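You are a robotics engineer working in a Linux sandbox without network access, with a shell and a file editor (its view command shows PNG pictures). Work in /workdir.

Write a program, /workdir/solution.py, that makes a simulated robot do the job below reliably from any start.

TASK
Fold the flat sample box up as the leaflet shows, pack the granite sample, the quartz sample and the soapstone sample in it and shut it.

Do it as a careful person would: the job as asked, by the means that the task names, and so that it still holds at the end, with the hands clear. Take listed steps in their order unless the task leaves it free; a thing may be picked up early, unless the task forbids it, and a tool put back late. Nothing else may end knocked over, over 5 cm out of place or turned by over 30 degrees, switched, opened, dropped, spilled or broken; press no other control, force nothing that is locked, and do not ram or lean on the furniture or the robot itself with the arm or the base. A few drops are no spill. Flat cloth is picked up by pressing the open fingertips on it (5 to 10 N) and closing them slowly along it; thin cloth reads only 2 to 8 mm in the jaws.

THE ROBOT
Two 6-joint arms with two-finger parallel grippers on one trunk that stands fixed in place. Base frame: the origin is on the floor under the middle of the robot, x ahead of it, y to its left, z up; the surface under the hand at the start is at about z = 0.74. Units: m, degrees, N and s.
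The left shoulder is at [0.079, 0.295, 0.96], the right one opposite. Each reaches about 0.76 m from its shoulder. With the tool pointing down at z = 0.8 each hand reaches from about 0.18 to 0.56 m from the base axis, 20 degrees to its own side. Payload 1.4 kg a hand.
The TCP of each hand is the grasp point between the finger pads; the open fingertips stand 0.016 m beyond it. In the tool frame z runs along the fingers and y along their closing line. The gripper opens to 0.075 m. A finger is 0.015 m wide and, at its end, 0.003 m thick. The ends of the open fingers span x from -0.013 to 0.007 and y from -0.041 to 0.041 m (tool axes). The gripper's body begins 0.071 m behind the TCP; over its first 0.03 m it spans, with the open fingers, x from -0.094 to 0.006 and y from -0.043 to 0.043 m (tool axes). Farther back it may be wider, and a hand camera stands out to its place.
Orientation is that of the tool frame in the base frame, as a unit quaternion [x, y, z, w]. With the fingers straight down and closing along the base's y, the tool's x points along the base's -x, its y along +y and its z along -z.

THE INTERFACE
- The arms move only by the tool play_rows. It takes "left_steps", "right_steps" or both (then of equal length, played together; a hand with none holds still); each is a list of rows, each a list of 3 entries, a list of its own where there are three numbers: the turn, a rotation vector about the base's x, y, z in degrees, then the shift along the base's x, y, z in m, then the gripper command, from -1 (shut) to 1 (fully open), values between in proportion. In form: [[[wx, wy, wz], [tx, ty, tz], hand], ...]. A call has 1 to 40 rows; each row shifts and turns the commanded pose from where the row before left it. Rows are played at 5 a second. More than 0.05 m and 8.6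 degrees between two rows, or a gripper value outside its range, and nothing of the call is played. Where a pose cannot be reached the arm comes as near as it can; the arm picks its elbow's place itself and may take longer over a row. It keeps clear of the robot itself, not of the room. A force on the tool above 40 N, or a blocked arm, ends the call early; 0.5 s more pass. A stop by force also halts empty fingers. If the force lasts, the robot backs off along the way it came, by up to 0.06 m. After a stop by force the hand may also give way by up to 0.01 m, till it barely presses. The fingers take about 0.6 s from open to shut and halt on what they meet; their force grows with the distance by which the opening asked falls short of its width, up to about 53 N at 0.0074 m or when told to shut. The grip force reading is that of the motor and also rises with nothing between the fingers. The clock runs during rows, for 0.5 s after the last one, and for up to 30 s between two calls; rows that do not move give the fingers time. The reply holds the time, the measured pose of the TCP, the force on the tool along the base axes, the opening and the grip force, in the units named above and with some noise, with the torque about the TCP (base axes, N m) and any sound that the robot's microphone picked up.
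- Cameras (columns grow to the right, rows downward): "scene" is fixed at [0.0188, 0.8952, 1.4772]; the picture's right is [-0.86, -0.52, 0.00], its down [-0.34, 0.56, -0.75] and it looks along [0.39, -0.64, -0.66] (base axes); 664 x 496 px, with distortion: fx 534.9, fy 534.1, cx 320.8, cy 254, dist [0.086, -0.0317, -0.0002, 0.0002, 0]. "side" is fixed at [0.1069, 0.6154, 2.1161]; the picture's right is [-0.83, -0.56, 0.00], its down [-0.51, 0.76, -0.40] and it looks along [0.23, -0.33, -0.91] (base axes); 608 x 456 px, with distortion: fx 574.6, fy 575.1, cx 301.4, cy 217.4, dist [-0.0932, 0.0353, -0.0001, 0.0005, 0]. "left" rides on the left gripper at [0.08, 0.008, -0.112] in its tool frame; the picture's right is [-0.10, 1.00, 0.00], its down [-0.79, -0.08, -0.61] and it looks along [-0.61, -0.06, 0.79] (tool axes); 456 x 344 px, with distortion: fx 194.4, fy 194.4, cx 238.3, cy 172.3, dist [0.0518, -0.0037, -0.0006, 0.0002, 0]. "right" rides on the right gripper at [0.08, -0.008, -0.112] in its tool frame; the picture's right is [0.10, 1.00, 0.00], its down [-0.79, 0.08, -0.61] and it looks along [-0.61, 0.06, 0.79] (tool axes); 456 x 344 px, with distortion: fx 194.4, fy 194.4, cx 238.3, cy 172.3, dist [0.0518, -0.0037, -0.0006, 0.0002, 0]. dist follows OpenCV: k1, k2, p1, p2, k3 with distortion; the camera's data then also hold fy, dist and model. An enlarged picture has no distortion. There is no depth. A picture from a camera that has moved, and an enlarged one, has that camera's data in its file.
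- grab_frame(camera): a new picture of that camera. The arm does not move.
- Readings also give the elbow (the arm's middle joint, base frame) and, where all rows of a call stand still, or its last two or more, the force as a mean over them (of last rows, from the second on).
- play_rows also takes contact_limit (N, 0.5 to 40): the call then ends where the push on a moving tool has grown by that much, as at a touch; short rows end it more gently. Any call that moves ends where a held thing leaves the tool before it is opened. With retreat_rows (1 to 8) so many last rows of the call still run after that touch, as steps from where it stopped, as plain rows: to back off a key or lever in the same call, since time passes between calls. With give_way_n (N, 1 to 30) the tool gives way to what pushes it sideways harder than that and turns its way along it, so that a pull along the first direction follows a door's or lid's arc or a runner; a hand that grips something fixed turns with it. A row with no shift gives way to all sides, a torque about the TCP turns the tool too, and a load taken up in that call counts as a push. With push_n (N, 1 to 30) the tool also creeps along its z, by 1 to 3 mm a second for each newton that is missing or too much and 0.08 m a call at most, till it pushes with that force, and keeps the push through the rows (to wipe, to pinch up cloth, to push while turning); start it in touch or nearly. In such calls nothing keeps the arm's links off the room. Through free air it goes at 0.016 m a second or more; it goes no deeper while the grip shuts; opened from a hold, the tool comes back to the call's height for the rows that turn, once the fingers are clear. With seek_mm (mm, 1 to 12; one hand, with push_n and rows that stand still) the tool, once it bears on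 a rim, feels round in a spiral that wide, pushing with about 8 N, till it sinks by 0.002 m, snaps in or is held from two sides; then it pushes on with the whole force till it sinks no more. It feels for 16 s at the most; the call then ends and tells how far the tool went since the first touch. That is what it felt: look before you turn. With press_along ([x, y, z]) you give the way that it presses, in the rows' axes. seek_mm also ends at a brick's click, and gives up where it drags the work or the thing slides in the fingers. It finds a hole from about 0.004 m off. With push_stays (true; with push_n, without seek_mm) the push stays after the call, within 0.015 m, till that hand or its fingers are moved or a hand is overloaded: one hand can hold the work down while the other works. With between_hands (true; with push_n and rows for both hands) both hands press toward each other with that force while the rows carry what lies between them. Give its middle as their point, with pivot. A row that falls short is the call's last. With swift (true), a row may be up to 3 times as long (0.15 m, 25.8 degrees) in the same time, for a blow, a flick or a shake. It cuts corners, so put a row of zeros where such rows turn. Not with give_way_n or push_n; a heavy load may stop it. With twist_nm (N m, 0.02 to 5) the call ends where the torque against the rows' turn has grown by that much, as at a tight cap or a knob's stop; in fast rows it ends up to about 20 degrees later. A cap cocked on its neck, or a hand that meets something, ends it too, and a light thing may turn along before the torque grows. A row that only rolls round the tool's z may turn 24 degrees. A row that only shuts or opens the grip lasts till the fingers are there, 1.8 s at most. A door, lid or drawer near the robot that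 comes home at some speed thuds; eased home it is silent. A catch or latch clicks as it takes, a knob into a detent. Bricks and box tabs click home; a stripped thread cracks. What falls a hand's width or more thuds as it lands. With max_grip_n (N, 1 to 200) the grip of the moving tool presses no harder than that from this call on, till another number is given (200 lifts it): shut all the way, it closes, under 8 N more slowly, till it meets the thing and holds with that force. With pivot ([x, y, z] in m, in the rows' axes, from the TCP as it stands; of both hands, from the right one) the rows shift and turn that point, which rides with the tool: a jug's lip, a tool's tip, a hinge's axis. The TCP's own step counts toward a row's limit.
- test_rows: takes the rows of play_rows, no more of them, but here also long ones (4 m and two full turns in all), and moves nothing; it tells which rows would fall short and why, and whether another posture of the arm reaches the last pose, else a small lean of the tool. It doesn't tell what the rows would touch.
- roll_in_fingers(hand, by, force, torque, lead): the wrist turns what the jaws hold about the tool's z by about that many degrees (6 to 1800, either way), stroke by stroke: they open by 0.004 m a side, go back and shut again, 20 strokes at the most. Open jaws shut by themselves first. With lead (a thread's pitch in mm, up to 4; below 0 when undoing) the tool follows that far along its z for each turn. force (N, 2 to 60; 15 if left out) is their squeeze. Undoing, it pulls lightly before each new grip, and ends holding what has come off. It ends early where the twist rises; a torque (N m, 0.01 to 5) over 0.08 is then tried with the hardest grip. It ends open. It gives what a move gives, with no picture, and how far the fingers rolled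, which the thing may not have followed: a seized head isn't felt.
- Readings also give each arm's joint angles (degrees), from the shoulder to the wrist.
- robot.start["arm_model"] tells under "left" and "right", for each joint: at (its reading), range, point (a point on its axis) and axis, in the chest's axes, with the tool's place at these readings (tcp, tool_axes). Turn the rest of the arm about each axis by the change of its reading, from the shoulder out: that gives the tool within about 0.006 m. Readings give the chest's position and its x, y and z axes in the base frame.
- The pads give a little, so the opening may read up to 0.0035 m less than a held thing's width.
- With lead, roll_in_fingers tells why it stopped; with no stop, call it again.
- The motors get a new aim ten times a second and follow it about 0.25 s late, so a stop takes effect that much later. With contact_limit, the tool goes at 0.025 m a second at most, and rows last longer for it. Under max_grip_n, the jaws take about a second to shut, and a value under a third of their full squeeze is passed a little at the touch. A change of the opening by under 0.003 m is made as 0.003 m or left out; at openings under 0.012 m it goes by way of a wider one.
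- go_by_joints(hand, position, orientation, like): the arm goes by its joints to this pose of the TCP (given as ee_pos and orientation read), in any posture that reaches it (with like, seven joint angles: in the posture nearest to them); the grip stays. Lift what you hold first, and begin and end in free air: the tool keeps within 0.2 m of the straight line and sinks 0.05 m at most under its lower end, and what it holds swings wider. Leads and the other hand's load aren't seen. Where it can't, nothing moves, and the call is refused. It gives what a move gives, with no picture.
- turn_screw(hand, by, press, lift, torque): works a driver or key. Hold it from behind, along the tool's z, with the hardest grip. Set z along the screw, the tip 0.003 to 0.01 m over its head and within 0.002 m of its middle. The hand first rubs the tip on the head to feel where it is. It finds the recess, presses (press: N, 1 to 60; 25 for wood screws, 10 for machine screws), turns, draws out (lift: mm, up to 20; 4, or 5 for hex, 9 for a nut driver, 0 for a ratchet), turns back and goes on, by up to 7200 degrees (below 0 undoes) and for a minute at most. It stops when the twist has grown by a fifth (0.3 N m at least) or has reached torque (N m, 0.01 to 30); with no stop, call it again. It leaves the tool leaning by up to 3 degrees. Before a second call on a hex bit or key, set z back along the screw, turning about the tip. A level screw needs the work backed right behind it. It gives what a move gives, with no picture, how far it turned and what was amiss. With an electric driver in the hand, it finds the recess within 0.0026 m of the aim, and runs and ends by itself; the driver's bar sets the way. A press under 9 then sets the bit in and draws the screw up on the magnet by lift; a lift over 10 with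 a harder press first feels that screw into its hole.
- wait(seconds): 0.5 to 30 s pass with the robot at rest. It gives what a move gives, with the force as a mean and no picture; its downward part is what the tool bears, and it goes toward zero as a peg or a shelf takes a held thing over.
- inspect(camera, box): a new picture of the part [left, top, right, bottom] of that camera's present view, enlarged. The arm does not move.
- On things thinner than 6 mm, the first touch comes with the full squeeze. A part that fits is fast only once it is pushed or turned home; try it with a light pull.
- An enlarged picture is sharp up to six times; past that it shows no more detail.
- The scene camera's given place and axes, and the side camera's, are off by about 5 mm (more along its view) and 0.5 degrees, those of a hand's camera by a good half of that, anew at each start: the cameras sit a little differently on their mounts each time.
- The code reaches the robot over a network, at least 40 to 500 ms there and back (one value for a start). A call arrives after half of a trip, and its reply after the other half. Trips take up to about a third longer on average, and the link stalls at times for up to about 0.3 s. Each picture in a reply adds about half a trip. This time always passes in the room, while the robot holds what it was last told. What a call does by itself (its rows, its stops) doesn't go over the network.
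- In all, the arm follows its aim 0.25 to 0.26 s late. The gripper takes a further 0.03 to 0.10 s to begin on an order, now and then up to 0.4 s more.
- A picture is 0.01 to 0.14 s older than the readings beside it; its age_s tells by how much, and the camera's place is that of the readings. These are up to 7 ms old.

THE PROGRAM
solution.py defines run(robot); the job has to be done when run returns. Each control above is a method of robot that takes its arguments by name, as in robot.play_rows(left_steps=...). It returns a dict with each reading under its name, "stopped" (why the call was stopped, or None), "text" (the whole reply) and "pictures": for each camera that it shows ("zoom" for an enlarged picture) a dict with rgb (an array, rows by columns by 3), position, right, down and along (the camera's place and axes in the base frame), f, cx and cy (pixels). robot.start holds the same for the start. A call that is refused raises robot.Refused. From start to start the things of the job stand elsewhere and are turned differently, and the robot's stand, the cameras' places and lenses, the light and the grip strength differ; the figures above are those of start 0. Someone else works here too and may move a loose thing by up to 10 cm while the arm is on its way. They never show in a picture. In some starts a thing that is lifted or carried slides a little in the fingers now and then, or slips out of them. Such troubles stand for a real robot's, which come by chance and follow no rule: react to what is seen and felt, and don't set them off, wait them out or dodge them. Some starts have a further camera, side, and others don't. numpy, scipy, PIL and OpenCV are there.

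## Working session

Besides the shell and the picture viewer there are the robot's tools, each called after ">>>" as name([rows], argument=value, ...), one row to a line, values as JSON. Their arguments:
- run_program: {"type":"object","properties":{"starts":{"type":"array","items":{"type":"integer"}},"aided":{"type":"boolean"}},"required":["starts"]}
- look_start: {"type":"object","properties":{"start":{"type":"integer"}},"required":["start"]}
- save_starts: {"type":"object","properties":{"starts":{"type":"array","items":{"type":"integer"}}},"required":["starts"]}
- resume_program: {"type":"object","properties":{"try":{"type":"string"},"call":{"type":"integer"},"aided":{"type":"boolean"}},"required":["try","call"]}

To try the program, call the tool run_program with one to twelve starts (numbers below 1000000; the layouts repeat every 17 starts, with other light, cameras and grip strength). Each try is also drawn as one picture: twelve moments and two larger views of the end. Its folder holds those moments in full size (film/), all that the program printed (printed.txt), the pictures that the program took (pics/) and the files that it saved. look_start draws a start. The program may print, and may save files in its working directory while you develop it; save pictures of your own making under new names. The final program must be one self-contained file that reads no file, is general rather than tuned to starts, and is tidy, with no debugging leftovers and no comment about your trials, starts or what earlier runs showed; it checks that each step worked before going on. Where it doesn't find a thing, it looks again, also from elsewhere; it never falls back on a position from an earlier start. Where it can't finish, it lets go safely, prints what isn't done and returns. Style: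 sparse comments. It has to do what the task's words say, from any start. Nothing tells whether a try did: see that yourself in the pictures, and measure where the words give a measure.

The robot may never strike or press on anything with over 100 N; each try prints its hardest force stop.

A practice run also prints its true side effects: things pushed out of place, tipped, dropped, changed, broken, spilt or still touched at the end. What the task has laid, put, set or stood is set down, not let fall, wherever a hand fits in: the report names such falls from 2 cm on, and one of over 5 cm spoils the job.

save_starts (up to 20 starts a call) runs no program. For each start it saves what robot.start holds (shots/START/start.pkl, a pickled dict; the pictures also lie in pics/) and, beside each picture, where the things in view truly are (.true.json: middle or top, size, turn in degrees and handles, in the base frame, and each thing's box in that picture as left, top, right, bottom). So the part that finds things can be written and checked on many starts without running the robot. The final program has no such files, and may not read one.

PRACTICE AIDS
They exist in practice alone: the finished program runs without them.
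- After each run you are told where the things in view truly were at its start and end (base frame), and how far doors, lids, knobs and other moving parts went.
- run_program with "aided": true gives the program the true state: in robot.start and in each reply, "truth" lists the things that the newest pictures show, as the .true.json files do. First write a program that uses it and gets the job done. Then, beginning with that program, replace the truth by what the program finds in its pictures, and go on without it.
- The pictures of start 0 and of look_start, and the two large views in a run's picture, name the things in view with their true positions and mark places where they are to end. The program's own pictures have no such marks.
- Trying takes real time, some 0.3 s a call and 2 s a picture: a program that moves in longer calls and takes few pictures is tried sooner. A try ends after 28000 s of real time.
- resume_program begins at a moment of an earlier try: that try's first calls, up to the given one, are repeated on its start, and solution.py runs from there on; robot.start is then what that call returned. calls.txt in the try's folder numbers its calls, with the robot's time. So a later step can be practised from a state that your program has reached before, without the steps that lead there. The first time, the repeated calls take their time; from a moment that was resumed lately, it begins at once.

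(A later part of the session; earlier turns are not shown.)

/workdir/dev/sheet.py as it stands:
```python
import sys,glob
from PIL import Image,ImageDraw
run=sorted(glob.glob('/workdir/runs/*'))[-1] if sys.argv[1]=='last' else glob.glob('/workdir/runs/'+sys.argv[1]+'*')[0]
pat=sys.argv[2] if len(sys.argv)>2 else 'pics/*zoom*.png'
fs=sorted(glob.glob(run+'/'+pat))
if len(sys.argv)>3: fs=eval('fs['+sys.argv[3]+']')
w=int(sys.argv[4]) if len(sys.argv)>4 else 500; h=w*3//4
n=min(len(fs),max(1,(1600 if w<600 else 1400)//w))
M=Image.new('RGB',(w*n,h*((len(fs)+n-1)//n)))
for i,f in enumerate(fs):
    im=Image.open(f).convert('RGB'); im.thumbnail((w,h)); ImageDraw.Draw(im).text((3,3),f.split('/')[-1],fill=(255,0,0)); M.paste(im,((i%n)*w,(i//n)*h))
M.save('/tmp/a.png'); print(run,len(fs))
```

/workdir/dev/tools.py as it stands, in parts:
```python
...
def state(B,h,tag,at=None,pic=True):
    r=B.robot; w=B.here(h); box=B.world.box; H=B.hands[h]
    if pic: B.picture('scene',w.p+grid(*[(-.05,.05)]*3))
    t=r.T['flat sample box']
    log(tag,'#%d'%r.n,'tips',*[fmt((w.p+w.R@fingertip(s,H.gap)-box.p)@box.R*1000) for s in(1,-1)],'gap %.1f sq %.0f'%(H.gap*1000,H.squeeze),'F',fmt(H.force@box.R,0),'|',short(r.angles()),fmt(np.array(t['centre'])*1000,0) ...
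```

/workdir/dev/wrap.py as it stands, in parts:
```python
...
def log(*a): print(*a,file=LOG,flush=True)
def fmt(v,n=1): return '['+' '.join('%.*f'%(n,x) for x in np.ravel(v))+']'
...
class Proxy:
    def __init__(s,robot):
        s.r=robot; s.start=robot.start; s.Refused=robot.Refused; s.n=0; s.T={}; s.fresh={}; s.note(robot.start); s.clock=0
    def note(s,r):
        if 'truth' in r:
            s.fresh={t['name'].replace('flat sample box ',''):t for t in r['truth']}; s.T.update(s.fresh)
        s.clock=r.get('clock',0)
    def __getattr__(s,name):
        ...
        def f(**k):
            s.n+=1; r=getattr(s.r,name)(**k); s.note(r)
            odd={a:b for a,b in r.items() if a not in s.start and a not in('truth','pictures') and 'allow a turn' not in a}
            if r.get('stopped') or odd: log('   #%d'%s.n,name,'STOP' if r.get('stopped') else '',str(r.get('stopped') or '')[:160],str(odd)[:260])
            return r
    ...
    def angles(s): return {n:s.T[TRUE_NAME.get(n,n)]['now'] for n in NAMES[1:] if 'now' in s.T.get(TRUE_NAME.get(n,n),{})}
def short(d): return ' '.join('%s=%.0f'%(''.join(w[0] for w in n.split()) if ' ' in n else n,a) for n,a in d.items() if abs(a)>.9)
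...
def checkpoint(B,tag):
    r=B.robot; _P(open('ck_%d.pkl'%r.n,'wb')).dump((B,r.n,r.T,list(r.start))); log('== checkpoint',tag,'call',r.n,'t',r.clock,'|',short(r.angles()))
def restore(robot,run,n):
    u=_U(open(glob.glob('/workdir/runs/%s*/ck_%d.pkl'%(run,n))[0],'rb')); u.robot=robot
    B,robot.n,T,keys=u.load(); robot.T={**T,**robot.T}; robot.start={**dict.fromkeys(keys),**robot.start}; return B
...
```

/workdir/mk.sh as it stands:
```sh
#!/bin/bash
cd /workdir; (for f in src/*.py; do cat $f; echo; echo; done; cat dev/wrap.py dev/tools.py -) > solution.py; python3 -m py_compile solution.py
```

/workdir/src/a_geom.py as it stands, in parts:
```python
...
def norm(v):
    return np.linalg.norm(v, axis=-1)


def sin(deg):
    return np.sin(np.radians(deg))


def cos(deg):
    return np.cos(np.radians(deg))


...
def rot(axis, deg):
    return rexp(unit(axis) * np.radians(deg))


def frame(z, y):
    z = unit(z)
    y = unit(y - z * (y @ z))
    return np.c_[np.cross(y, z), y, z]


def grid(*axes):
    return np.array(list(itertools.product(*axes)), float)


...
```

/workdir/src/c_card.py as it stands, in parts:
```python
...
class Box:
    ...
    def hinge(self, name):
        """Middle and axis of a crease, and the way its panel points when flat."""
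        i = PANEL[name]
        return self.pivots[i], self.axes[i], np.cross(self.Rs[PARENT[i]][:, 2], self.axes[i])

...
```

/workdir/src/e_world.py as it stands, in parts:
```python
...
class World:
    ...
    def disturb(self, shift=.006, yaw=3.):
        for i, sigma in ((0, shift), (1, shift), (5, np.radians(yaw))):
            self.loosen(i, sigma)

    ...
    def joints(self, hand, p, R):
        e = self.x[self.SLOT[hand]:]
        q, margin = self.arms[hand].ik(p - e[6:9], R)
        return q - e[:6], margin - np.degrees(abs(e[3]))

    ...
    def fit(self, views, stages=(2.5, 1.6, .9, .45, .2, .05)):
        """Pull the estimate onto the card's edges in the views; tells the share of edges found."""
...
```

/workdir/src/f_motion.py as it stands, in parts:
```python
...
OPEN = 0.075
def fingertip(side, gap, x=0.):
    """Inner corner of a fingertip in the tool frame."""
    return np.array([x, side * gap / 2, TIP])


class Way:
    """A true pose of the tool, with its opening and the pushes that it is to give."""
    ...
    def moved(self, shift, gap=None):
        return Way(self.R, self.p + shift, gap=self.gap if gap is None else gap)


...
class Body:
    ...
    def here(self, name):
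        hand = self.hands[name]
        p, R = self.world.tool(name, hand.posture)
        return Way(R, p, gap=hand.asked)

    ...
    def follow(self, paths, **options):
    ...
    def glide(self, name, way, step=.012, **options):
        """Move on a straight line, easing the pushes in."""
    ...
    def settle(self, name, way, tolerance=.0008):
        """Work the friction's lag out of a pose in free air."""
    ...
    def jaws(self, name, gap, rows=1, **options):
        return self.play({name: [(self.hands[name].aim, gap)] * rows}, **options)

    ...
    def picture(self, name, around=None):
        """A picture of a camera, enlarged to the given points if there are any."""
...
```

```bash
cd /workdir; cat $(ls -d runs/* | tail -1)/log.txt
```

```text
   #3 grab_frame   {'taken': ''}
look  ['left'] 0.91 box err [-0.1 0.3] yaw -0.6 
   #5 grab_frame   {'taken': ''}
   #6 inspect   {'3.12 times; it has an f, cx and cy of its own': ''}
   #7 inspect   {'2.48 times; it has an f, cx and cy of its own': ''}
look  ['left', 'scene', 'side'] 0.86 box err [-0.2 1.0] yaw -0.4 
   #9 grab_frame   {'taken': ''}
look  ['left'] 0.86 box err [-0.2 0.9] yaw -0.4 
== checkpoint boot call 9 t 0 | 
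   #11 grab_frame   {'taken': ''}
look  ['left'] 0.86 box err [-0.2 0.9] yaw -0.5 
   #16 grab_frame   {'taken': ''}
look  ['left'] 0.92 box err [-0.3 1.0] yaw -0.5 
   #21 inspect   {'5.14 times; it has an f, cx and cy of its own': ''}
hover #21 tips [-144.4 -1.3 4.1] [-69.5 -1.2 7.2] gap 75.0 sq 0 F [0 4 -1] |  [427 203 741] -82.0 0
== checkpoint hover call 21 t 0 | 
   #23 inspect   {'5.20 times; it has an f, cx and cy of its own': ''}
touch #23 tips [-144.2 0.6 0.8] [-69.4 0.6 4.0] gap 74.9 sq 0 F [1 -5 9] |  [427 203 741] -82.0 0
   #25 inspect   {'5.20 times; it has an f, cx and cy of its own': ''}
press #25 tips [-141.2 2.7 4.3] [-71.0 2.8 7.0] gap 70.2 sq 2 F [-2 -2 26] |  [427 204 741] -82.0 0
   #26 play_rows   {'left_mean force': [-0.01, 1.34, 26.28], 'right_mean force': [1.95, 0.58, 0.63]}
   #27 inspect   {'5.20 times; it has an f, cx and cy of its own': ''}
squeeze #27 tips [-140.0 2.5 4.2] [-71.6 2.8 6.9] gap 68.4 sq 15 F [-0 1 26] |  [427 205 741] -82.0 0
   #29 inspect   {'5.20 times; it has an f, cx and cy of its own': ''}
th 5 tau 1 gap 70 #29 tips [-140.2 2.5 7.1] [-71.9 2.8 6.8] gap 68.3 sq 14 F [-1 -3 22] | left=4 [427 205 741] -82.0 0
   #31 inspect   {'5.20 times; it has an f, cx and cy of its own': ''}
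th 10 tau 4 gap 70 #31 tips [-139.4 2.6 10.6] [-71.4 2.9 6.9] gap 68.1 sq 13 F [-1 -4 23] | left=9 [427 205 741] -82.0 0
   #33 inspect   {'5.25 times; it has an f, cx and cy of its own': ''}
th 20 tau 10 gap 69 #33 tips [-137.7 2.5 17.9] [-71.4 2.9 7.1] gap 67.2 sq 15 F [-1 -3 23] | left=19 [427 205 741] -82.0 0
   #35 inspect   {'5.25 times; it has an f, cx and cy of its own': ''}
th 30 tau 16 gap 67 #35 tips [-134.4 2.6 25.3] [-72.2 3.0 7.5] gap 64.7 sq 9 F [-2 -4 24] | left=30 [427 205 741] -82.0 0
   #37 inspect   {'5.20 times; it has an f, cx and cy of its own': ''}
th 45 tau 25 gap 65 #37 tips [-127.4 2.7 34.6] [-73.8 3.2 9.0] gap 59.4 sq 6 F [-0 -2 27] | left=16 [427 204 741] -82.0 0
   #39 inspect   {'5.30 times; it has an f, cx and cy of its own': ''}
th 60 tau 35 gap 61 #39 tips [-98.9 2.7 24.0] [-77.6 3.3 9.6] gap 25.7 sq 0 F [2 -0 23] | left=16 [428 206 741] -82.0 0
   #41 inspect   {'5.30 times; it has an f, cx and cy of its own': ''}
th 75 tau 45 gap 56 #41 tips [-78.6 3.8 10.3] [-78.6 3.8 10.3] gap 0.0 sq 40 F [-1 -4 24] | left=16 [428 207 741] -82.0 0
   #42 play_rows   {'left_mean force': [0.17, -0.12, 26.82], 'right_mean force': [1.69, 0.46, 0.6]}
   #44 inspect   {'5.24 times; it has an f, cx and cy of its own': ''}
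end #44 tips [-118.0 4.0 103.5] [-78.0 3.0 59.5] gap 59.5 sq 0 F [1 1 -1] | left=16 [428 207 742] -82.0 0
```

```bash
cd /workdir; sed -i "s/and 'allow a turn' not in a}/and not any(w in a for w in('allow a turn','taken','times;','mean force','mean_force'))}/; s/s.clock=r.get('clock',0)/s.clock=r.get('clock',getattr(s,'clock',0))/; s/s.note(robot.start); s.clock=0/s.clock=0; s.note(robot.start)/" dev/wrap.py
./mk.sh <<'EOF'
def run(robot):
    robot=Proxy(robot); B=restore(robot,'020',21); W=B.world; h='left'
    box=W.box; piv,ax,out=box.hinge('left'); L=.0428; a=.027
    k=1
    if W.joints(h,piv,frame(-Z,out))[1]<W.joints(h,piv,frame(-Z,-out))[1]: k=-1
    def way(tau,gap,up=0,pushes=(),ask=None):
        R=rot(ax,tau)@frame(-Z,k*out)
        foot=piv-out*a+Z*(.0015+up)
        return Way(R,foot,at=fingertip(-k,gap)+[0,-k*.003*(tau>0),0],gap=gap if ask is None else ask,pushes=pushes)
    def edge(th):
        e=np.array([a+L*cos(th)+.0015*sin(th),L*sin(th)-.0015*cos(th)-.0015]); return np.degrees(np.arctan2(e[1],e[0])),norm(e)
    def pushes(gap,N,T): return [(fingertip(-k,gap),-Z*N),(fingertip(k,gap),T)]
    def couple(th,gap,N=20,T=7):
        tan=rot(ax,th)@Z; return [(fingertip(-k,gap),-Z*N-tan*T),(fingertip(k,gap),tan*T)]
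    B.follow({h:[way(-2.3,OPEN,0,pushes(OPEN,3,-Z*3)),way(-2.3,.07,0,pushes(.07,18,-Z*2))]},pace=.01); state(B,h,'press')
    B.jaws(h,0,max_grip_n=16); state(B,h,'squeeze')
    B.follow({h:[way(*edge(th),0,couple(th,edge(th)[1]),0) for th in range(3,34,3)]},pace=.01); state(B,h,'stage1')
    B.jaws(h,OPEN,max_grip_n=200); state(B,h,'open')
    B.follow({h:[way(t,OPEN,0,pushes(OPEN,18,Z*0)) for t in (12,6,0)]}); state(B,h,'back')
    B.jaws(h,0,max_grip_n=16); state(B,h,'squeeze')
    th0=robot.angles()['left']; g0=edge(th0)[0]
    for part in ((20,25,30,35,40),(45,50,55,60),(65,70,75),(80,85,90)):
        B.follow({h:[way(edge(th)[0]-g0,edge(th)[1]*cos(g0),0,couple(th,edge(th)[1]),0) for th in part]},pace=.01); state(B,h,'th %d tau %.0f'%(part[-1],edge(part[-1])[0]-g0))
    for gap in (.04,.03,.022,.016,.012):
        B.follow({h:[way(46,gap,0,couple(100,gap,22))]},pace=.01,max_grip_n=30); state(B,h,'gap %.0f'%(gap*1000))
    B.follow({h:[way(46,g,0,couple(100,g,15,3)) for g in(.02,.03,.04,.05)]+[way(t,.06,0,couple(100,.06,5,0)) for t in (35,25,15)]},max_grip_n=200); state(B,h,'released')
    B.glide(h,B.here(h).moved(Z*.07)); state(B,h,'end')
EOF
```

```text
(no output)
```

>>> resume_program(try="020_start5", call=21, aided=true)

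```text
start 5: the program ran to its end; ended at 67 s after 34 calls; force stops 0; side effects: none; picture: runs/021_start5/film.png
truly, at the start (base frame, m): flat sample box middle [0.427, 0.203, 0.741], turned -82.0 degrees; granite sample middle [0.448, -0.008, 0.764], turned -106.0 degrees; flat sample box inside top [0.429, 0.203, 0.743], turned -82.0 degrees; quartz sample middle [0.424, -0.082, 0.764], turned -111.0 degrees; soapstone sample middle [0.4, -0.157, 0.764], turned -107.0 degrees; stone sample board middle [0.424, -0.082, 0.747], turned -108.0 degrees; flat sample box wall top middle [0.3, 0.186, 0.741], turned to -0.0 degrees (shut 90.0, open 0.0); flat sample box inner wall middle [0.276, 0.182, 0.741], turned to 0.0 degrees (shut 90.0, open 0.0); flat sample box front wall middle [0.325, 0.189, 0.741], turned to -0.0 degrees (shut 90.0, open 0.0); flat sample box right front ear middle [0.339, 0.072, 0.741], turned to -0.0 degrees (shut 90.0, open 0.0); flat sample box right side middle [0.443, 0.086, 0.741], turned to 0.0 degrees (shut 90.0, open 0.0); flat sample box left front ear middle [0.307, 0.306, 0.741], turned to -0.0 degrees (shut 90.0, open 0.0); flat sample box left side middle [0.411, 0.32, 0.741], turned to 0.0 degrees (shut 90.0, open 0.0); flat sample box back wall middle [0.53, 0.217, 0.741], turned to -0.0 degrees (shut 90.0, open 0.0); flat sample box right back ear middle [0.545, 0.1, 0.741], turned to 0.0 degrees (shut 90.0, open 0.0); flat sample box left back ear middle [0.513, 0.334, 0.741], turned to 0.0 degrees (shut 90.0, open 0.0)
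truly, at the end (base frame, m): flat sample box middle [0.43, 0.196, 0.742], turned -82.0 degrees; granite sample middle [0.448, -0.008, 0.764], turned -106.0 degrees; flat sample box inside top [0.431, 0.196, 0.743], turned -82.0 degrees; quartz sample middle [0.424, -0.082, 0.764], turned -111.0 degrees; soapstone sample middle [0.4, -0.157, 0.764], turned -107.0 degrees; flat sample box left side middle [0.413, 0.313, 0.742], turned to 0.2 degrees (shut 90.0, open 0.0); flat sample box left back ear middle [0.515, 0.327, 0.742], turned to 0.1 degrees (shut 90.0, open 0.0); flat sample box left front ear middle [0.309, 0.298, 0.742], turned to 0.1 degrees (shut 90.0, open 0.0); flat sample box back wall middle [0.532, 0.21, 0.742], turned to 0.0 degrees (shut 90.0, open 0.0); flat sample box front wall middle [0.327, 0.182, 0.742], turned to 0.1 degrees (shut 90.0, open 0.0); flat sample box wall top middle [0.303, 0.178, 0.742], turned to -0.0 degrees (shut 90.0, open 0.0); flat sample box inner wall middle [0.279, 0.175, 0.742], turned to -0.0 degrees (shut 90.0, open 0.0); flat sample box left lid wing middle [0.617, 0.331, 0.742], turned to 0.0 degrees (shut 90.0, open 0.0); flat sample box lid middle [0.629, 0.224, 0.742], turned to -0.0 degrees (shut 90.0, open 0.0); flat sample box right side middle [0.446, 0.079, 0.742], turned to 0.0 degrees (shut 90.0, open 0.0); flat sample box right back ear middle [0.548, 0.093, 0.742], turned to 0.0 degrees (shut 90.0, open 0.0)
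truly, parts that move: flat sample box wall top turns from 90 (shut) to 0 (open) degrees: -0 at the start, -0 to -0 on the way, -0 at the end; flat sample box inner wall turns from 90 (shut) to 0 (open) degrees: 0 at the start, 0 to 0 on the way, -0 at the end; flat sample box front wall turns from 90 (shut) to 0 (open) degrees: -0 at the start, -0 to 0.1 on the way, 0.1 at the end; flat sample box right front ear turns from 90 (shut) to 0 (open) degrees: -0 at the start, -0 to 0.1 on the way, 0.1 at the end; flat sample box right side turns from 90 (shut) to 0 (open) degrees: 0 at the start, 0 to 0 on the way, 0 at the end; flat sample box left front ear turns from 90 (shut) to 0 (open) degrees: -0 at the start, -0 to 0.1 on the way, 0.1 at the end; flat sample box left side turns from 90 (shut) to 0 (open) degrees: 0 at the start, 0 to 0.2 on the way, 0.2 at the end; flat sample box back wall turns from 90 (shut) to 0 (open) degrees: -0 at the start, -0 to -0 on the way, 0 at the end
```

```bash
cd /workdir; cat $(ls -d runs/* | tail -1)/log.txt; python3 dev/sheet.py last 'pics/*zoom*.png' '-12:' 400
```

```text
press #23 tips [-141.6 -0.2 3.9] [-71.4 0.1 6.3] gap 70.2 sq 2 F [-1 -1 24] |  [427 204 741] -82.0 0
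squeeze #25 tips [-140.2 -0.5 3.6] [-72.2 -0.2 6.2] gap 68.0 sq 14 F [-1 -2 24] |  [427 205 741] -82.0 0
stage1 #27 tips [-120.5 0.5 21.6] [-75.2 1.1 7.4] gap 47.5 sq 0 F [1 -4 22] |  [427 206 741] -82.0 0
open #29 tips [-144.7 0.9 33.6] [-75.4 1.6 7.6] gap 74.0 sq 0 F [1 -2 22] |  [427 207 741] -82.0 0
back #31 tips [-149.3 1.2 7.8] [-74.7 0.9 6.0] gap 74.6 sq 0 F [-1 1 18] |  [427 207 741] -82.0 0
squeeze #33 tips [-113.5 2.9 6.3] [-98.5 3.0 6.2] gap 15.0 sq 2 F [2 -2 17] |  [428 209 741] -83.0 0
th 40 tau 25 #35 tips [-105.4 4.5 7.6] [-105.4 4.5 7.6] gap 0.0 sq 14 F [-2 -2 14] |  [428 210 742] -83.0 0
th 60 tau 37 #37 tips [-103.6 3.9 8.4] [-103.6 3.9 8.4] gap 0.0 sq 14 F [-5 -2 14] |  [428 209 742] -83.0 0
th 75 tau 47 #39 tips [-100.2 3.9 8.7] [-100.2 3.9 8.7] gap 0.0 sq 13 F [-6 -3 15] |  [428 209 741] -83.0 0
th 90 tau 58 #41 tips [-97.3 3.8 9.5] [-97.3 3.8 9.5] gap 0.0 sq 14 F [-10 -5 16] |  [428 207 741] -83.0 0
gap 40 #43 tips [-119.8 4.0 40.1] [-95.6 3.6 9.9] gap 38.7 sq 0 F [-1 3 17] |  [428 206 741] -83.0 0
gap 30 #45 tips [-114.9 4.1 31.5] [-96.8 3.9 9.8] gap 28.2 sq 0 F [-8 1 21] |  [428 205 741] -83.0 0
gap 22 #47 tips [-110.6 4.0 26.0] [-96.8 3.8 9.5] gap 21.5 sq 0 F [-9 -1 21] |  [428 205 741] -83.0 0
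gap 16 #49 tips [-105.7 4.1 20.9] [-96.2 3.9 9.8] gap 14.6 sq 0 F [-10 -2 22] |  [428 205 741] -83.0 0
gap 12 #51 tips [-102.3 3.9 17.1] [-96.0 3.9 9.7] gap 9.7 sq 0 F [-7 0 22] |  [428 204 741] -83.0 0
released #53 tips [-144.6 1.2 22.9] [-87.5 1.2 3.9] gap 60.1 sq 0 F [-1 5 3] |  [430 196 741] -82.0 0
end #55 tips [-147.6 -0.2 94.2] [-90.3 -0.0 74.8] gap 60.5 sq 0 F [-0 1 -2] |  [430 196 742] -82.0 0
/workdir/runs/021_start5 12
```

View /tmp/a.png

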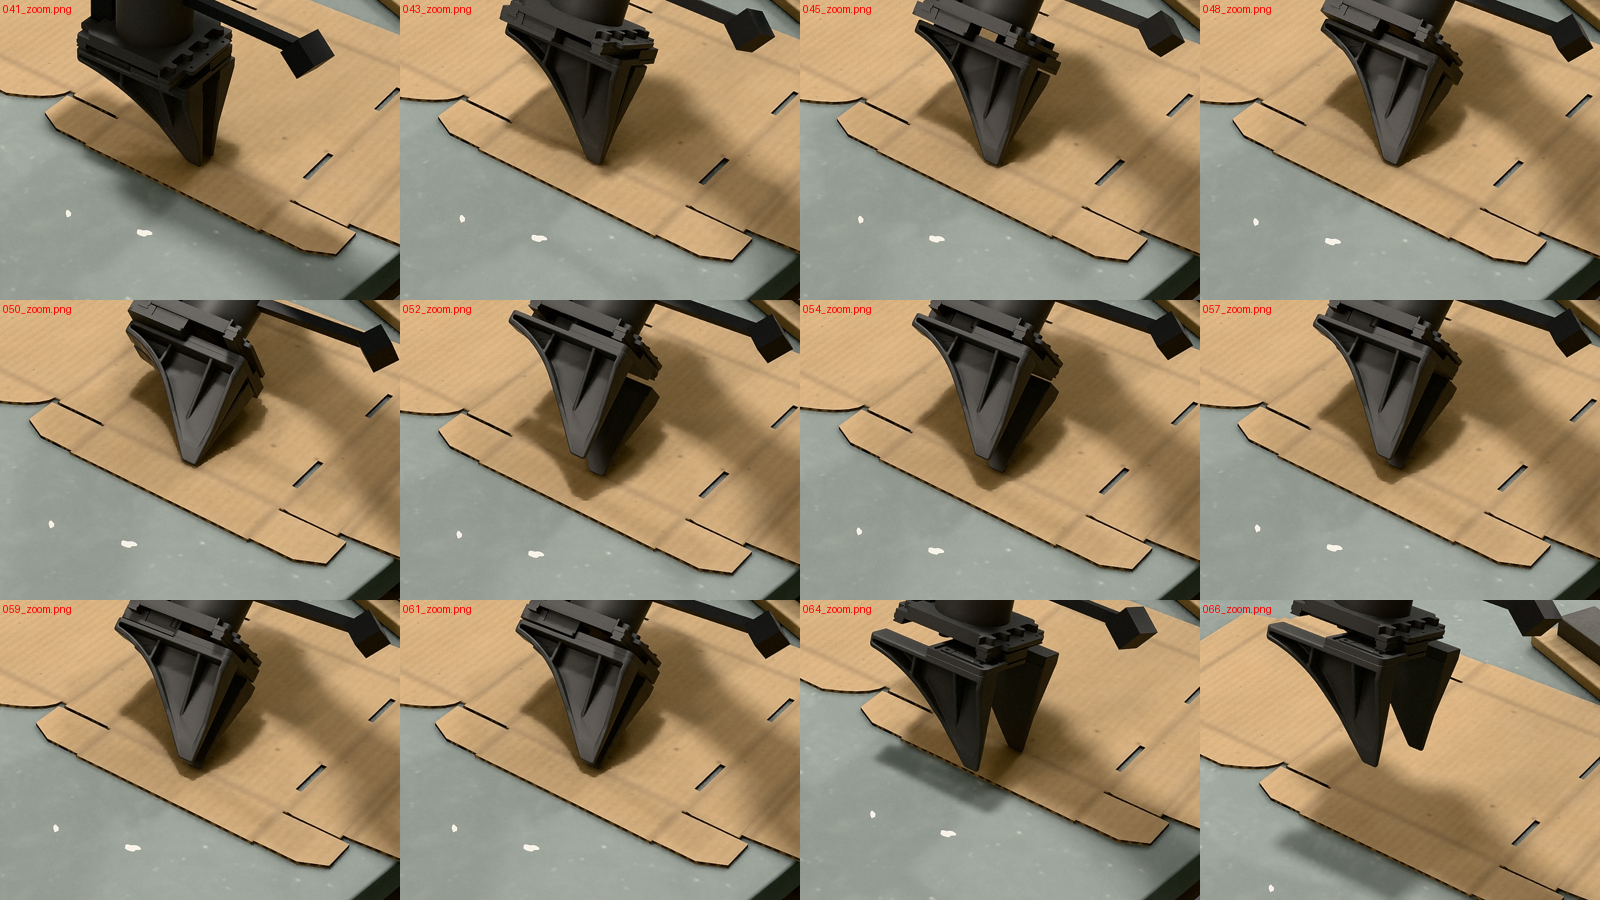

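```bash
cd /workdir; cat > /tmp/pre.py <<'EOF'
def run(robot):
    robot=Proxy(robot); B=restore(robot,'020',21); W=B.world; h='left'; H=B.hands[h]
    box=W.box; piv,ax,out=box.hinge('left'); L=.0428; a=.027
    k=1
    if W.joints(h,piv,frame(-Z,out))[1]<W.joints(h,piv,frame(-Z,-out))[1]: k=-1
    def way(tau,gap,up=0,pushes=(),ask=None,skew=0):
        R=rot(ax,tau)@rot(out,skew)@frame(-Z,k*out)
        foot=piv-out*a+Z*(.0015+up)
        return Way(R,foot,at=fingertip(-k,gap)+[0,-k*.003*(tau>0),0],gap=gap if ask is None else ask,pushes=pushes)
    def edge(th):
        e=np.array([a+L*cos(th)+.0015*sin(th),L*sin(th)-.0015*cos(th)-.0015]); return np.degrees(np.arctan2(e[1],e[0])),norm(e)
    def pushes(gap,N,T): return [(fingertip(-k,gap),-Z*N),(fingertip(k,gap),T)]
    def couple(th,gap,N=20,T=7):
        tan=rot(ax,th)@Z; return [(fingertip(-k,gap),-Z*N-tan*T),(fingertip(k,gap),tan*T)]
    def dz(): w=B.here(h); return ((w.R@(fingertip(k,H.gap)-fingertip(-k,H.gap)))[2])*1000
EOF
(cat /tmp/pre.py; cat <<'EOF'
    for seat,sq,n in ((2,16,1),(8,16,1),(8,16,4),(8,25,1),(2,25,1),(8,11,4),(14,20,1),(8,35,1),(2,16,4)):
        B.follow({h:[way(-2.3,OPEN,0,pushes(OPEN,3,-Z*3)),way(-2.3,.071,0,pushes(.07,16,-Z*seat))]},pace=.01); z0=dz()
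        B.jaws(h,0,max_grip_n=sq); z1=dz(); g1=H.gap
        B.follow({h:[way(*edge(th),0,couple(th,edge(th)[1],20,7*min(1,th/3) -seat*max(0,1-th/1.5)),0) for th in np.arange(3/n,12.1,3/n)]},pace=.01); z2=dz(); g2=H.gap
        B.picture('scene',piv+grid(*[(-.05,.05)]*3))
        log(seat,sq,n,'dz',fmt([z0,z1,z2]),'gap',fmt([g1*1000,g2*1000]),'sq',H.squeeze,short(robot.angles()),robot.T['flat sample box']['centre'])
        B.jaws(h,OPEN,max_grip_n=200); B.glide(h,way(-2.3,OPEN,.02)); W.disturb(.003,1); W.fit([B.picture(h)]); piv,ax,out=W.box.hinge('left'); B.settle(h,way(-2.3,OPEN,.004))
EOF
) | ./mk.sh
```

```text
(no output)
```

>>> resume_program(try="020_start5", call=21, aided=true)

```text
start 5: the program ran to its end; ended at 182 s after 95 calls; force stops 0; side effects: none; picture: runs/022_start5/film.png
truly, at the start (base frame, m): flat sample box middle [0.427, 0.203, 0.741], turned -82.0 degrees; granite sample middle [0.448, -0.008, 0.764], turned -106.0 degrees; flat sample box inside top [0.429, 0.203, 0.743], turned -82.0 degrees; quartz sample middle [0.424, -0.082, 0.764], turned -111.0 degrees; soapstone sample middle [0.4, -0.157, 0.764], turned -107.0 degrees; stone sample board middle [0.424, -0.082, 0.747], turned -108.0 degrees; flat sample box wall top middle [0.3, 0.186, 0.741], turned to -0.0 degrees (shut 90.0, open 0.0); flat sample box inner wall middle [0.276, 0.182, 0.741], turned to 0.0 degrees (shut 90.0, open 0.0); flat sample box front wall middle [0.325, 0.189, 0.741], turned to -0.0 degrees (shut 90.0, open 0.0); flat sample box right front ear middle [0.339, 0.072, 0.741], turned to -0.0 degrees (shut 90.0, open 0.0); flat sample box right side middle [0.443, 0.086, 0.741], turned to 0.0 degrees (shut 90.0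, open 0.0); flat sample box left front ear middle [0.307, 0.306, 0.741], turned to -0.0 degrees (shut 90.0, open 0.0); flat sample box left side middle [0.411, 0.32, 0.741], turned to 0.0 degrees (shut 90.0, open 0.0); flat sample box back wall middle [0.53, 0.217, 0.741], turned to -0.0 degrees (shut 90.0, open 0.0); flat sample box right back ear middle [0.545, 0.1, 0.741], turned to 0.0 degrees (shut 90.0, open 0.0); flat sample box left back ear middle [0.513, 0.334, 0.741], turned to 0.0 degrees (shut 90.0, open 0.0)
truly, at the end (base frame, m): flat sample box middle [0.429, 0.215, 0.742], turned -83.0 degrees; granite sample middle [0.448, -0.008, 0.764], turned -106.0 degrees; flat sample box inside top [0.431, 0.215, 0.743], turned -83.0 degrees; quartz sample middle [0.424, -0.082, 0.764], turned -111.0 degrees; soapstone sample middle [0.4, -0.157, 0.764], turned -107.0 degrees; flat sample box left side middle [0.414, 0.332, 0.741], turned to -0.0 degrees (shut 90.0, open 0.0); flat sample box left back ear middle [0.516, 0.345, 0.742], turned to 0.2 degrees (shut 90.0, open 0.0); flat sample box left front ear middle [0.31, 0.319, 0.742], turned to 0.2 degrees (shut 90.0, open 0.0); flat sample box back wall middle [0.532, 0.228, 0.742], turned to 0.0 degrees (shut 90.0, open 0.0); flat sample box front wall middle [0.327, 0.202, 0.742], turned to 0.1 degrees (shut 90.0, open 0.0); flat sample box wall top middle [0.302, 0.199, 0.742], turned to -0.0 degrees (shut 90.0, open 0.0); flat sample box inner wall middle [0.278, 0.196, 0.742], turned to -0.0 degrees (shut 90.0, open 0.0); flat sample box left lid wing middle [0.618, 0.348, 0.742], turned to 0.0 degrees (shut 90.0, open 0.0); flat sample box lid middle [0.629, 0.24, 0.742], turned to -0.0 degrees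 (shut 90.0, open 0.0); flat sample box right side middle [0.444, 0.098, 0.742], turned to 0.0 degrees (shut 90.0, open 0.0); flat sample box right back ear middle [0.546, 0.111, 0.742], turned to 0.0 degrees (shut 90.0, open 0.0)
truly, parts that move: flat sample box wall top turns from 90 (shut) to 0 (open) degrees: -0 at the start, -0 to -0 on the way, -0 at the end; flat sample box inner wall turns from 90 (shut) to 0 (open) degrees: 0 at the start, 0 to 0 on the way, -0 at the end; flat sample box front wall turns from 90 (shut) to 0 (open) degrees: -0 at the start, -0 to 0.1 on the way, 0.1 at the end; flat sample box right front ear turns from 90 (shut) to 0 (open) degrees: -0 at the start, -0 to -0 on the way, 0 at the end; flat sample box right side turns from 90 (shut) to 0 (open) degrees: 0 at the start, 0 to 0 on the way, 0 at the end; flat sample box left front ear turns from 90 (shut) to 0 (open) degrees: -0 at the start, -0 to 0.3 on the way, 0.2 at the end; flat sample box left side turns from 90 (shut) to 0 (open) degrees: 0 at the start, 0 to 12 on the way, -0 at the end; flat sample box back wall turns from 90 (shut) to 0 (open) degrees: -0 at the start, -0 to 0.1 on the way, 0 at the end
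```

```bash
cd /workdir; cat $(ls -d runs/* | tail -1)/log.txt
```

```text
2 16 1 dz [-2.5 -2.5 5.1] gap [66.2 65.8] sq 11.6 left=11 [0.427, 0.204, 0.741]
8 16 1 dz [-2.6 -2.6 5.6] gap [68.4 67.9] sq 12.1 left=12 [0.427, 0.206, 0.741]
8 16 4 dz [-2.6 -2.6 5.2] gap [69.6 68.9] sq 14.9 left=11 [0.427, 0.208, 0.741]
8 25 1 dz [-2.6 -2.6 4.9] gap [69.2 45.4] sq 0.1  [0.427, 0.208, 0.741]
2 25 1 dz [-2.7 -1.7 2.4] gap [60.6 22.7] sq 0.3  [0.428, 0.208, 0.741]
8 11 4 dz [-2.7 -2.7 5.5] gap [67.9 67.3] sq 8.7 left=12 [0.428, 0.211, 0.741]
14 20 1 dz [-2.6 -2.6 5.8] gap [68.4 67.9] sq 16.8 left=12 [0.428, 0.213, 0.741]
8 35 1 dz [-2.7 -1.7 0.0] gap [55.4 0.0] sq 25.3  [0.429, 0.216, 0.741]
2 16 4 dz [-2.8 -2.7 5.2] gap [69.6 68.9] sq 14.0 left=12 [0.429, 0.215, 0.741]
```

```bash
cd /workdir; (cat /tmp/pre.py; cat <<'EOF'
    B.follow({h:[way(-2.3,OPEN,0,pushes(OPEN,3,-Z*3)),way(-2.3,.071,0,pushes(.07,16,-Z*8))]},pace=.01)
    B.jaws(h,0,max_grip_n=13)
    B.follow({h:[way(*edge(th),0,couple(th,edge(th)[1],20,6*min(1,th/3)),0) for th in [1,2,3]+list(range(5,34,2))]},pace=.01); state(B,h,'stage1')
    B.jaws(h,OPEN,max_grip_n=200); state(B,h,'open')
    B.follow({h:[way(t,OPEN,0,pushes(OPEN,18,Z*0)) for t in (12,6,0)]})
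    B.jaws(h,0,max_grip_n=16); state(B,h,'squeeze'); checkpoint(B,'second')
    th0=robot.angles()['left']; g0=edge(th0)[0]
    for part in ((20,25,30,35,40),(45,50,55,60),(65,70,75),(80,85,90)):
        B.follow({h:[way(edge(th)[0]-g0,edge(th)[1]*cos(g0),0,couple(th,edge(th)[1]),0) for th in part]},pace=.01); state(B,h,'th %d tau %.0f'%(part[-1],edge(part[-1])[0]-g0))
    for gap in (.04,.03,.022,.016,.012):
        B.follow({h:[way(46,gap,0,couple(100,gap,22))]},pace=.01,max_grip_n=30); state(B,h,'gap %.0f'%(gap*1000))
    B.follow({h:[way(46,g,0,couple(100,g,15,3)) for g in(.02,.03,.04,.05)]+[way(t,.06,0,couple(100,.06,5,0)) for t in (35,25,15)]},max_grip_n=200); state(B,h,'released')
    B.glide(h,B.here(h).moved(Z*.07)); state(B,h,'end')
EOF
) | ./mk.sh
```

```text
(no output)
```

>>> resume_program(try="020_start5", call=21, aided=true)

```text
start 5: the program ran to its end; ended at 69 s after 31 calls; force stops 0; side effects: none; picture: runs/023_start5/film.png
truly, at the start (base frame, m): flat sample box middle [0.427, 0.203, 0.741], turned -82.0 degrees; granite sample middle [0.448, -0.008, 0.764], turned -106.0 degrees; flat sample box inside top [0.429, 0.203, 0.743], turned -82.0 degrees; quartz sample middle [0.424, -0.082, 0.764], turned -111.0 degrees; soapstone sample middle [0.4, -0.157, 0.764], turned -107.0 degrees; stone sample board middle [0.424, -0.082, 0.747], turned -108.0 degrees; flat sample box wall top middle [0.3, 0.186, 0.741], turned to -0.0 degrees (shut 90.0, open 0.0); flat sample box inner wall middle [0.276, 0.182, 0.741], turned to 0.0 degrees (shut 90.0, open 0.0); flat sample box front wall middle [0.325, 0.189, 0.741], turned to -0.0 degrees (shut 90.0, open 0.0); flat sample box right front ear middle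 [0.339, 0.072, 0.741], turned to -0.0 degrees (shut 90.0, open 0.0); flat sample box right side middle [0.443, 0.086, 0.741], turned to 0.0 degrees (shut 90.0, open 0.0); flat sample box left front ear middle [0.307, 0.306, 0.741], turned to -0.0 degrees (shut 90.0, open 0.0); flat sample box left side middle [0.411, 0.32, 0.741], turned to 0.0 degrees (shut 90.0, open 0.0); flat sample box back wall middle [0.53, 0.217, 0.741], turned to -0.0 degrees (shut 90.0, open 0.0); flat sample box right back ear middle [0.545, 0.1, 0.741], turned to 0.0 degrees (shut 90.0, open 0.0); flat sample box left back ear middle [0.513, 0.334, 0.741], turned to 0.0 degrees (shut 90.0, open 0.0)
truly, at the end (base frame, m): flat sample box middle [0.43, 0.196, 0.742], turned -82.0 degrees; granite sample middle [0.448, -0.008, 0.764], turned -106.0 degrees; flat sample box inside top [0.431, 0.196, 0.743], turned -82.0 degrees; quartz sample middle [0.424, -0.082, 0.764], turned -111.0 degrees; soapstone sample middle [0.4, -0.157, 0.764], turned -107.0 degrees; flat sample box left side middle [0.413, 0.313, 0.742], turned to 0.4 degrees (shut 90.0, open 0.0); flat sample box left back ear middle [0.515, 0.327, 0.742], turned to 0.1 degrees (shut 90.0, open 0.0); flat sample box left front ear middle [0.309, 0.298, 0.742], turned to 0.1 degrees (shut 90.0, open 0.0); flat sample box back wall middle [0.532, 0.21, 0.742], turned to -0.0 degrees (shut 90.0, open 0.0); flat sample box front wall middle [0.327, 0.181, 0.742], turned to 0.1 degrees (shut 90.0, open 0.0); flat sample box wall top middle [0.303, 0.178, 0.742], turned to 0.0 degrees (shut 90.0, open 0.0); flat sample box inner wall middle [0.279, 0.175, 0.742], turned to -0.0 degrees (shut 90.0, open 0.0); flat sample box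 left lid wing middle [0.617, 0.332, 0.742], turned to 0.0 degrees (shut 90.0, open 0.0); flat sample box lid middle [0.629, 0.224, 0.741], turned to 0.0 degrees (shut 90.0, open 0.0); flat sample box right side middle [0.446, 0.079, 0.742], turned to 0.0 degrees (shut 90.0, open 0.0); flat sample box right back ear middle [0.548, 0.093, 0.742], turned to 0.0 degrees (shut 90.0, open 0.0)
truly, parts that move: flat sample box wall top turns from 90 (shut) to 0 (open) degrees: -0 at the start, -0 to -0 on the way, 0 at the end; flat sample box inner wall turns from 90 (shut) to 0 (open) degrees: 0 at the start, 0 to 0 on the way, -0 at the end; flat sample box front wall turns from 90 (shut) to 0 (open) degrees: -0 at the start, -0 to 0.1 on the way, 0.1 at the end; flat sample box right front ear turns from 90 (shut) to 0 (open) degrees: -0 at the start, -0 to 0.1 on the way, 0.1 at the end; flat sample box right side turns from 90 (shut) to 0 (open) degrees: 0 at the start, 0 to 0 on the way, 0 at the end; flat sample box left front ear turns from 90 (shut) to 0 (open) degrees: -0 at the start, -0 to 0.1 on the way, 0.1 at the end; flat sample box left side turns from 90 (shut) to 0 (open) degrees: 0 at the start, 0 to 0.4 on the way, 0.4 at the end; flat sample box back wall turns from 90 (shut) to 0 (open) degrees: -0 at the start, -0 to -0 on the way, -0 at the end
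```

```bash
cd /workdir; cat $(ls -d runs/* | tail -1)/log.txt; python3 dev/sheet.py last 'pics/*zoom*.png' '-12:' 400
```

```text
stage1 #25 tips [-114.1 0.9 18.4] [-77.3 1.5 7.3] gap 38.4 sq 0 F [2 -4 21] |  [427 208 741] -82.0 0
open #27 tips [-145.5 1.1 33.5] [-76.0 1.5 7.4] gap 74.2 sq 0 F [1 0 22] |  [427 209 741] -82.0 0
squeeze #30 tips [-110.9 2.9 6.1] [-102.4 3.0 6.0] gap 8.5 sq 4 F [2 -2 17] |  [428 210 742] -83.0 0
== checkpoint second call 30 t 46.9 | 
th 40 tau 25 #32 tips [-106.5 4.3 7.4] [-106.5 4.3 7.4] gap 0.0 sq 42 F [-2 -3 16] |  [428 210 742] -83.0 0
th 60 tau 37 #34 tips [-104.6 4.2 8.3] [-104.6 4.2 8.3] gap 0.0 sq 42 F [-5 -3 15] |  [428 210 742] -83.0 0
th 75 tau 47 #36 tips [-100.0 3.8 8.9] [-100.0 3.8 8.9] gap 0.0 sq 42 F [-5 -3 15] |  [428 209 741] -82.0 0
th 90 tau 58 #38 tips [-98.8 3.8 9.3] [-98.8 3.8 9.3] gap 0.0 sq 42 F [-8 -3 14] |  [428 208 741] -83.0 0
gap 40 #40 tips [-120.0 3.6 39.7] [-95.8 3.2 9.6] gap 38.6 sq 0 F [-1 2 18] |  [428 206 741] -83.0 0
gap 30 #42 tips [-117.2 4.2 34.4] [-97.1 3.9 9.8] gap 31.7 sq 0 F [-9 -1 22] |  [428 206 741] -83.0 0
gap 22 #44 tips [-109.3 3.8 25.0] [-96.6 3.7 9.8] gap 19.8 sq 0 F [-7 0 21] |  [428 205 741] -83.0 0
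gap 16 #46 tips [-105.6 3.6 20.4] [-96.6 3.5 9.7] gap 13.9 sq 0 F [-9 -1 22] |  [428 205 741] -83.0 0
gap 12 #48 tips [-102.7 3.6 17.6] [-96.2 3.6 9.9] gap 10.1 sq 0 F [-8 -0 22] |  [428 205 741] -83.0 0
released #50 tips [-143.9 0.9 22.7] [-87.7 0.9 4.2] gap 59.2 sq 0 F [-1 5 3] |  [430 196 741] -82.0 0
end #52 tips [-146.6 -0.5 92.8] [-90.2 -0.6 73.9] gap 59.5 sq 0 F [-0 0 -1] |  [430 196 742] -82.0 0
/workdir/runs/023_start5 12
```

View /tmp/a.png

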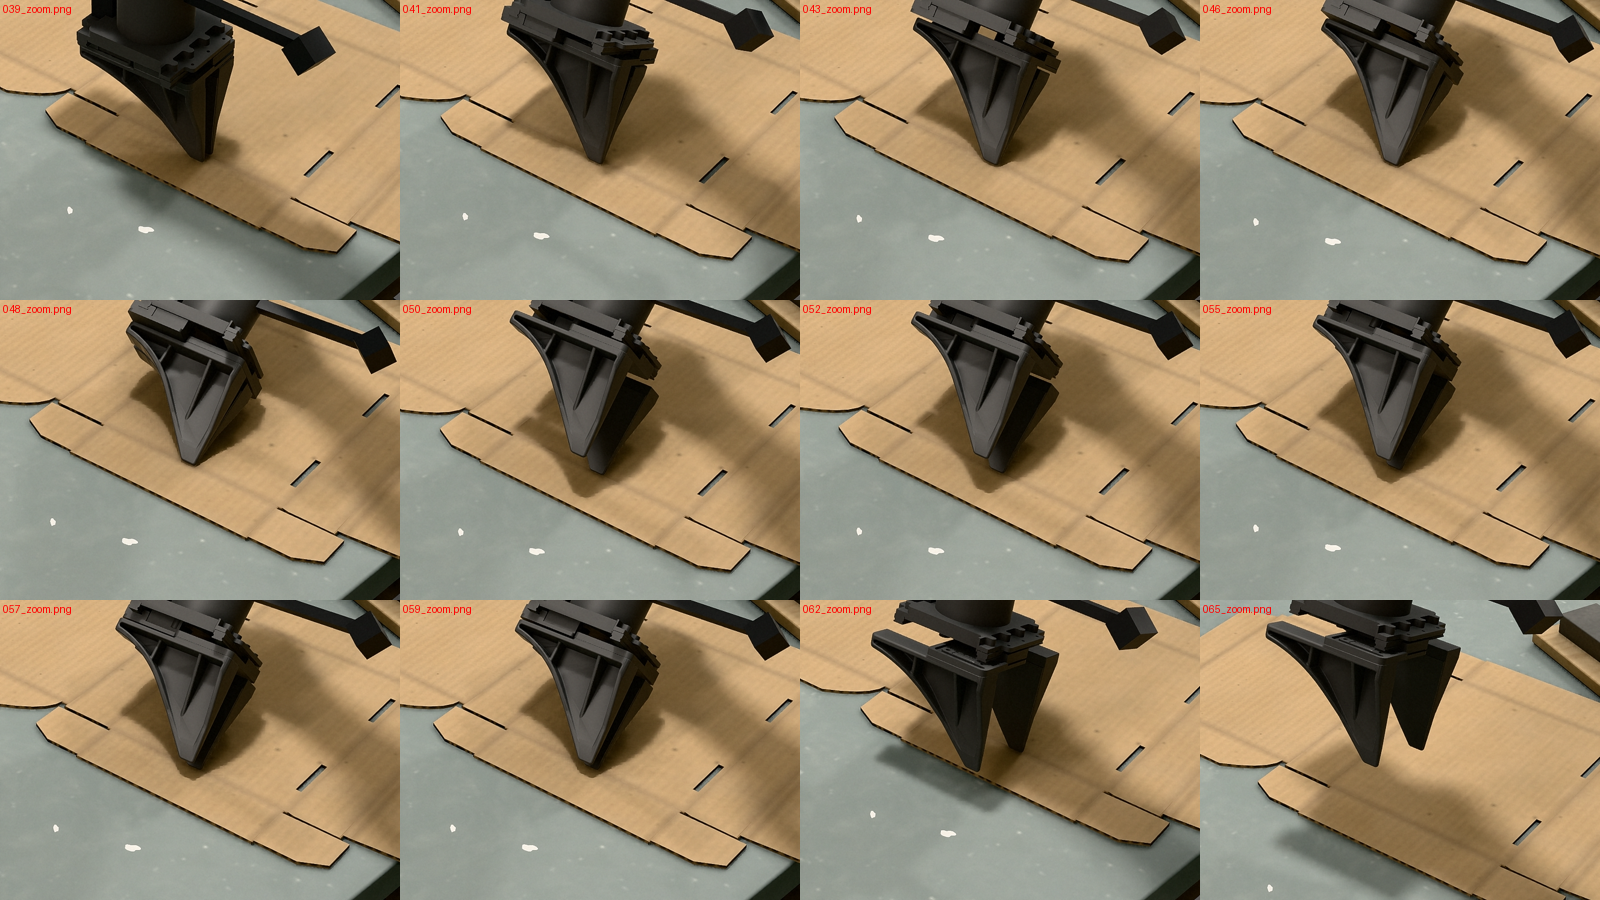

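```bash
cd /workdir; (cat /tmp/pre.py; cat <<'EOF'
    B.follow({h:[way(-2.3,OPEN,0,pushes(OPEN,3,-Z*3)),way(-2.3,.071,0,pushes(.07,16,-Z*8))]},pace=.01)
    B.jaws(h,0,max_grip_n=17); log(H.gap,H.squeeze)
    for a0 in range(0,36,4):
        B.follow({h:[way(*edge(th),0,couple(th,edge(th)[1],20,6*min(1,th/3)),0) for th in np.arange(a0+.5,a0+4.1,.5)]},pace=.01); g=H.gap,H.squeeze; state(B,h,'%d %s'%(a0+4,g))
        if H.gap<.05: return
    checkpoint(B,'first')
    B.jaws(h,OPEN,max_grip_n=200); state(B,h,'open')
    B.follow({h:[way(t,OPEN,0,pushes(OPEN,18,Z*0)) for t in (12,6,0)]})
    B.jaws(h,0,max_grip_n=16); state(B,h,'squeeze'); checkpoint(B,'second')
    th0=robot.angles()['left']; g0=edge(th0)[0]
    for a0 in range(15,85,10):
        B.follow({h:[way(edge(th)[0]-g0,edge(th)[1]*cos(g0),0,couple(th,edge(th)[1]),0) for th in range(a0+1,a0+11)]},pace=.01); state(B,h,'th %d tau %.0f'%(a0+10,edge(a0+10)[0]-g0))
    for gap in (.04,.03,.022,.016,.012):
        B.follow({h:[way(46,gap,0,couple(100,gap,22))]},pace=.01,max_grip_n=30); state(B,h,'gap %.0f'%(gap*1000))
    B.follow({h:[way(46,g,0,couple(100,g,15,3)) for g in(.02,.03,.04,.05)]+[way(t,.06,0,couple(100,.06,5,0)) for t in (35,25,15)]},max_grip_n=200); state(B,h,'released')
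    B.glide(h,B.here(h).moved(Z*.07)); state(B,h,'end')
EOF
) | ./mk.sh
```

```text
(no output)
```

>>> resume_program(try="020_start5", call=21, aided=true)

```text
start 5: the program ran to its end; ended at 53 s after 16 calls; force stops 0; side effects: sample box is still touched; picture: runs/024_start5/film.png
truly, at the start (base frame, m): flat sample box middle [0.427, 0.203, 0.741], turned -82.0 degrees; granite sample middle [0.448, -0.008, 0.764], turned -106.0 degrees; flat sample box inside top [0.429, 0.203, 0.743], turned -82.0 degrees; quartz sample middle [0.424, -0.082, 0.764], turned -111.0 degrees; soapstone sample middle [0.4, -0.157, 0.764], turned -107.0 degrees; stone sample board middle [0.424, -0.082, 0.747], turned -108.0 degrees; flat sample box wall top middle [0.3, 0.186, 0.741], turned to -0.0 degrees (shut 90.0, open 0.0); flat sample box inner wall middle [0.276, 0.182, 0.741], turned to 0.0 degrees (shut 90.0, open 0.0); flat sample box front wall middle [0.325, 0.189, 0.741], turned to -0.0 degrees (shut 90.0, open 0.0); flat sample box right front ear middle [0.339, 0.072, 0.741], turned to -0.0 degrees (shut 90.0, open 0.0); flat sample box right side middle [0.443, 0.086, 0.741], turned to 0.0 degrees (shut 90.0, open 0.0); flat sample box left front ear middle [0.307, 0.306, 0.741], turned to -0.0 degrees (shut 90.0, open 0.0); flat sample box left side middle [0.411, 0.32, 0.741], turned to 0.0 degrees (shut 90.0, open 0.0); flat sample box back wall middle [0.53, 0.217, 0.741], turned to -0.0 degrees (shut 90.0, open 0.0); flat sample box right back ear middle [0.545, 0.1, 0.741], turned to 0.0 degrees (shut 90.0, open 0.0); flat sample box left back ear middle [0.513, 0.334, 0.741], turned to 0.0 degrees (shut 90.0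, open 0.0)
truly, at the end (base frame, m): flat sample box middle [0.427, 0.21, 0.741], turned -83.0 degrees; granite sample middle [0.448, -0.008, 0.764], turned -106.0 degrees; flat sample box inside top [0.429, 0.21, 0.743], turned -83.0 degrees; quartz sample middle [0.424, -0.082, 0.764], turned -111.0 degrees; soapstone sample middle [0.4, -0.157, 0.764], turned -107.0 degrees; flat sample box left side middle [0.412, 0.327, 0.744], turned to 6.5 degrees (shut 90.0, open 0.0); flat sample box left back ear middle [0.514, 0.34, 0.744], turned to 0.0 degrees (shut 90.0, open 0.0); flat sample box left front ear middle [0.308, 0.313, 0.744], turned to 0.1 degrees (shut 90.0, open 0.0); flat sample box front wall middle [0.325, 0.196, 0.742], turned to 0.0 degrees (shut 90.0, open 0.0); flat sample box back wall middle [0.53, 0.223, 0.742], turned to 0.0 degrees (shut 90.0, open 0.0); flat sample box wall top middle [0.3, 0.193, 0.742], turned to -0.0 degrees (shut 90.0, open 0.0); flat sample box inner wall middle [0.276, 0.19, 0.742], turned to -0.0 degrees (shut 90.0, open 0.0); flat sample box right side middle [0.443, 0.092, 0.742], turned to 0.0 degrees (shut 90.0, open 0.0); flat sample box left lid wing middle [0.616, 0.343, 0.742], turned to 0.0 degrees (shut 90.0, open 0.0); flat sample box lid middle [0.627, 0.236, 0.742], turned to -0.0 degrees (shut 90.0, open 0.0); flat sample box right back ear middle [0.544, 0.106, 0.742], turned to 0.0 degrees (shut 90.0, open 0.0)
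truly, parts that move: flat sample box wall top turns from 90 (shut) to 0 (open) degrees: -0 at the start, -0 to -0 on the way, -0 at the end; flat sample box inner wall turns from 90 (shut) to 0 (open) degrees: 0 at the start, 0 to 0 on the way, -0 at the end; flat sample box front wall turns from 90 (shut) to 0 (open) degrees: -0 at the start, -0 to -0 on the way, 0 at the end; flat sample box right front ear turns from 90 (shut) to 0 (open) degrees: -0 at the start, -0 to 0.1 on the way, 0.1 at the end; flat sample box right side turns from 90 (shut) to 0 (open) degrees: 0 at the start, 0 to 0 on the way, 0 at the end; flat sample box left front ear turns from 90 (shut) to 0 (open) degrees: -0 at the start, -0 to 0.1 on the way, 0.1 at the end; flat sample box left side turns from 90 (shut) to 0 (open) degrees: 0 at the start, 0 to 22.3 on the way, 6.5 at the end; flat sample box back wall turns from 90 (shut) to 0 (open) degrees: -0 at the start, -0 to -0 on the way, 0 at the end
```

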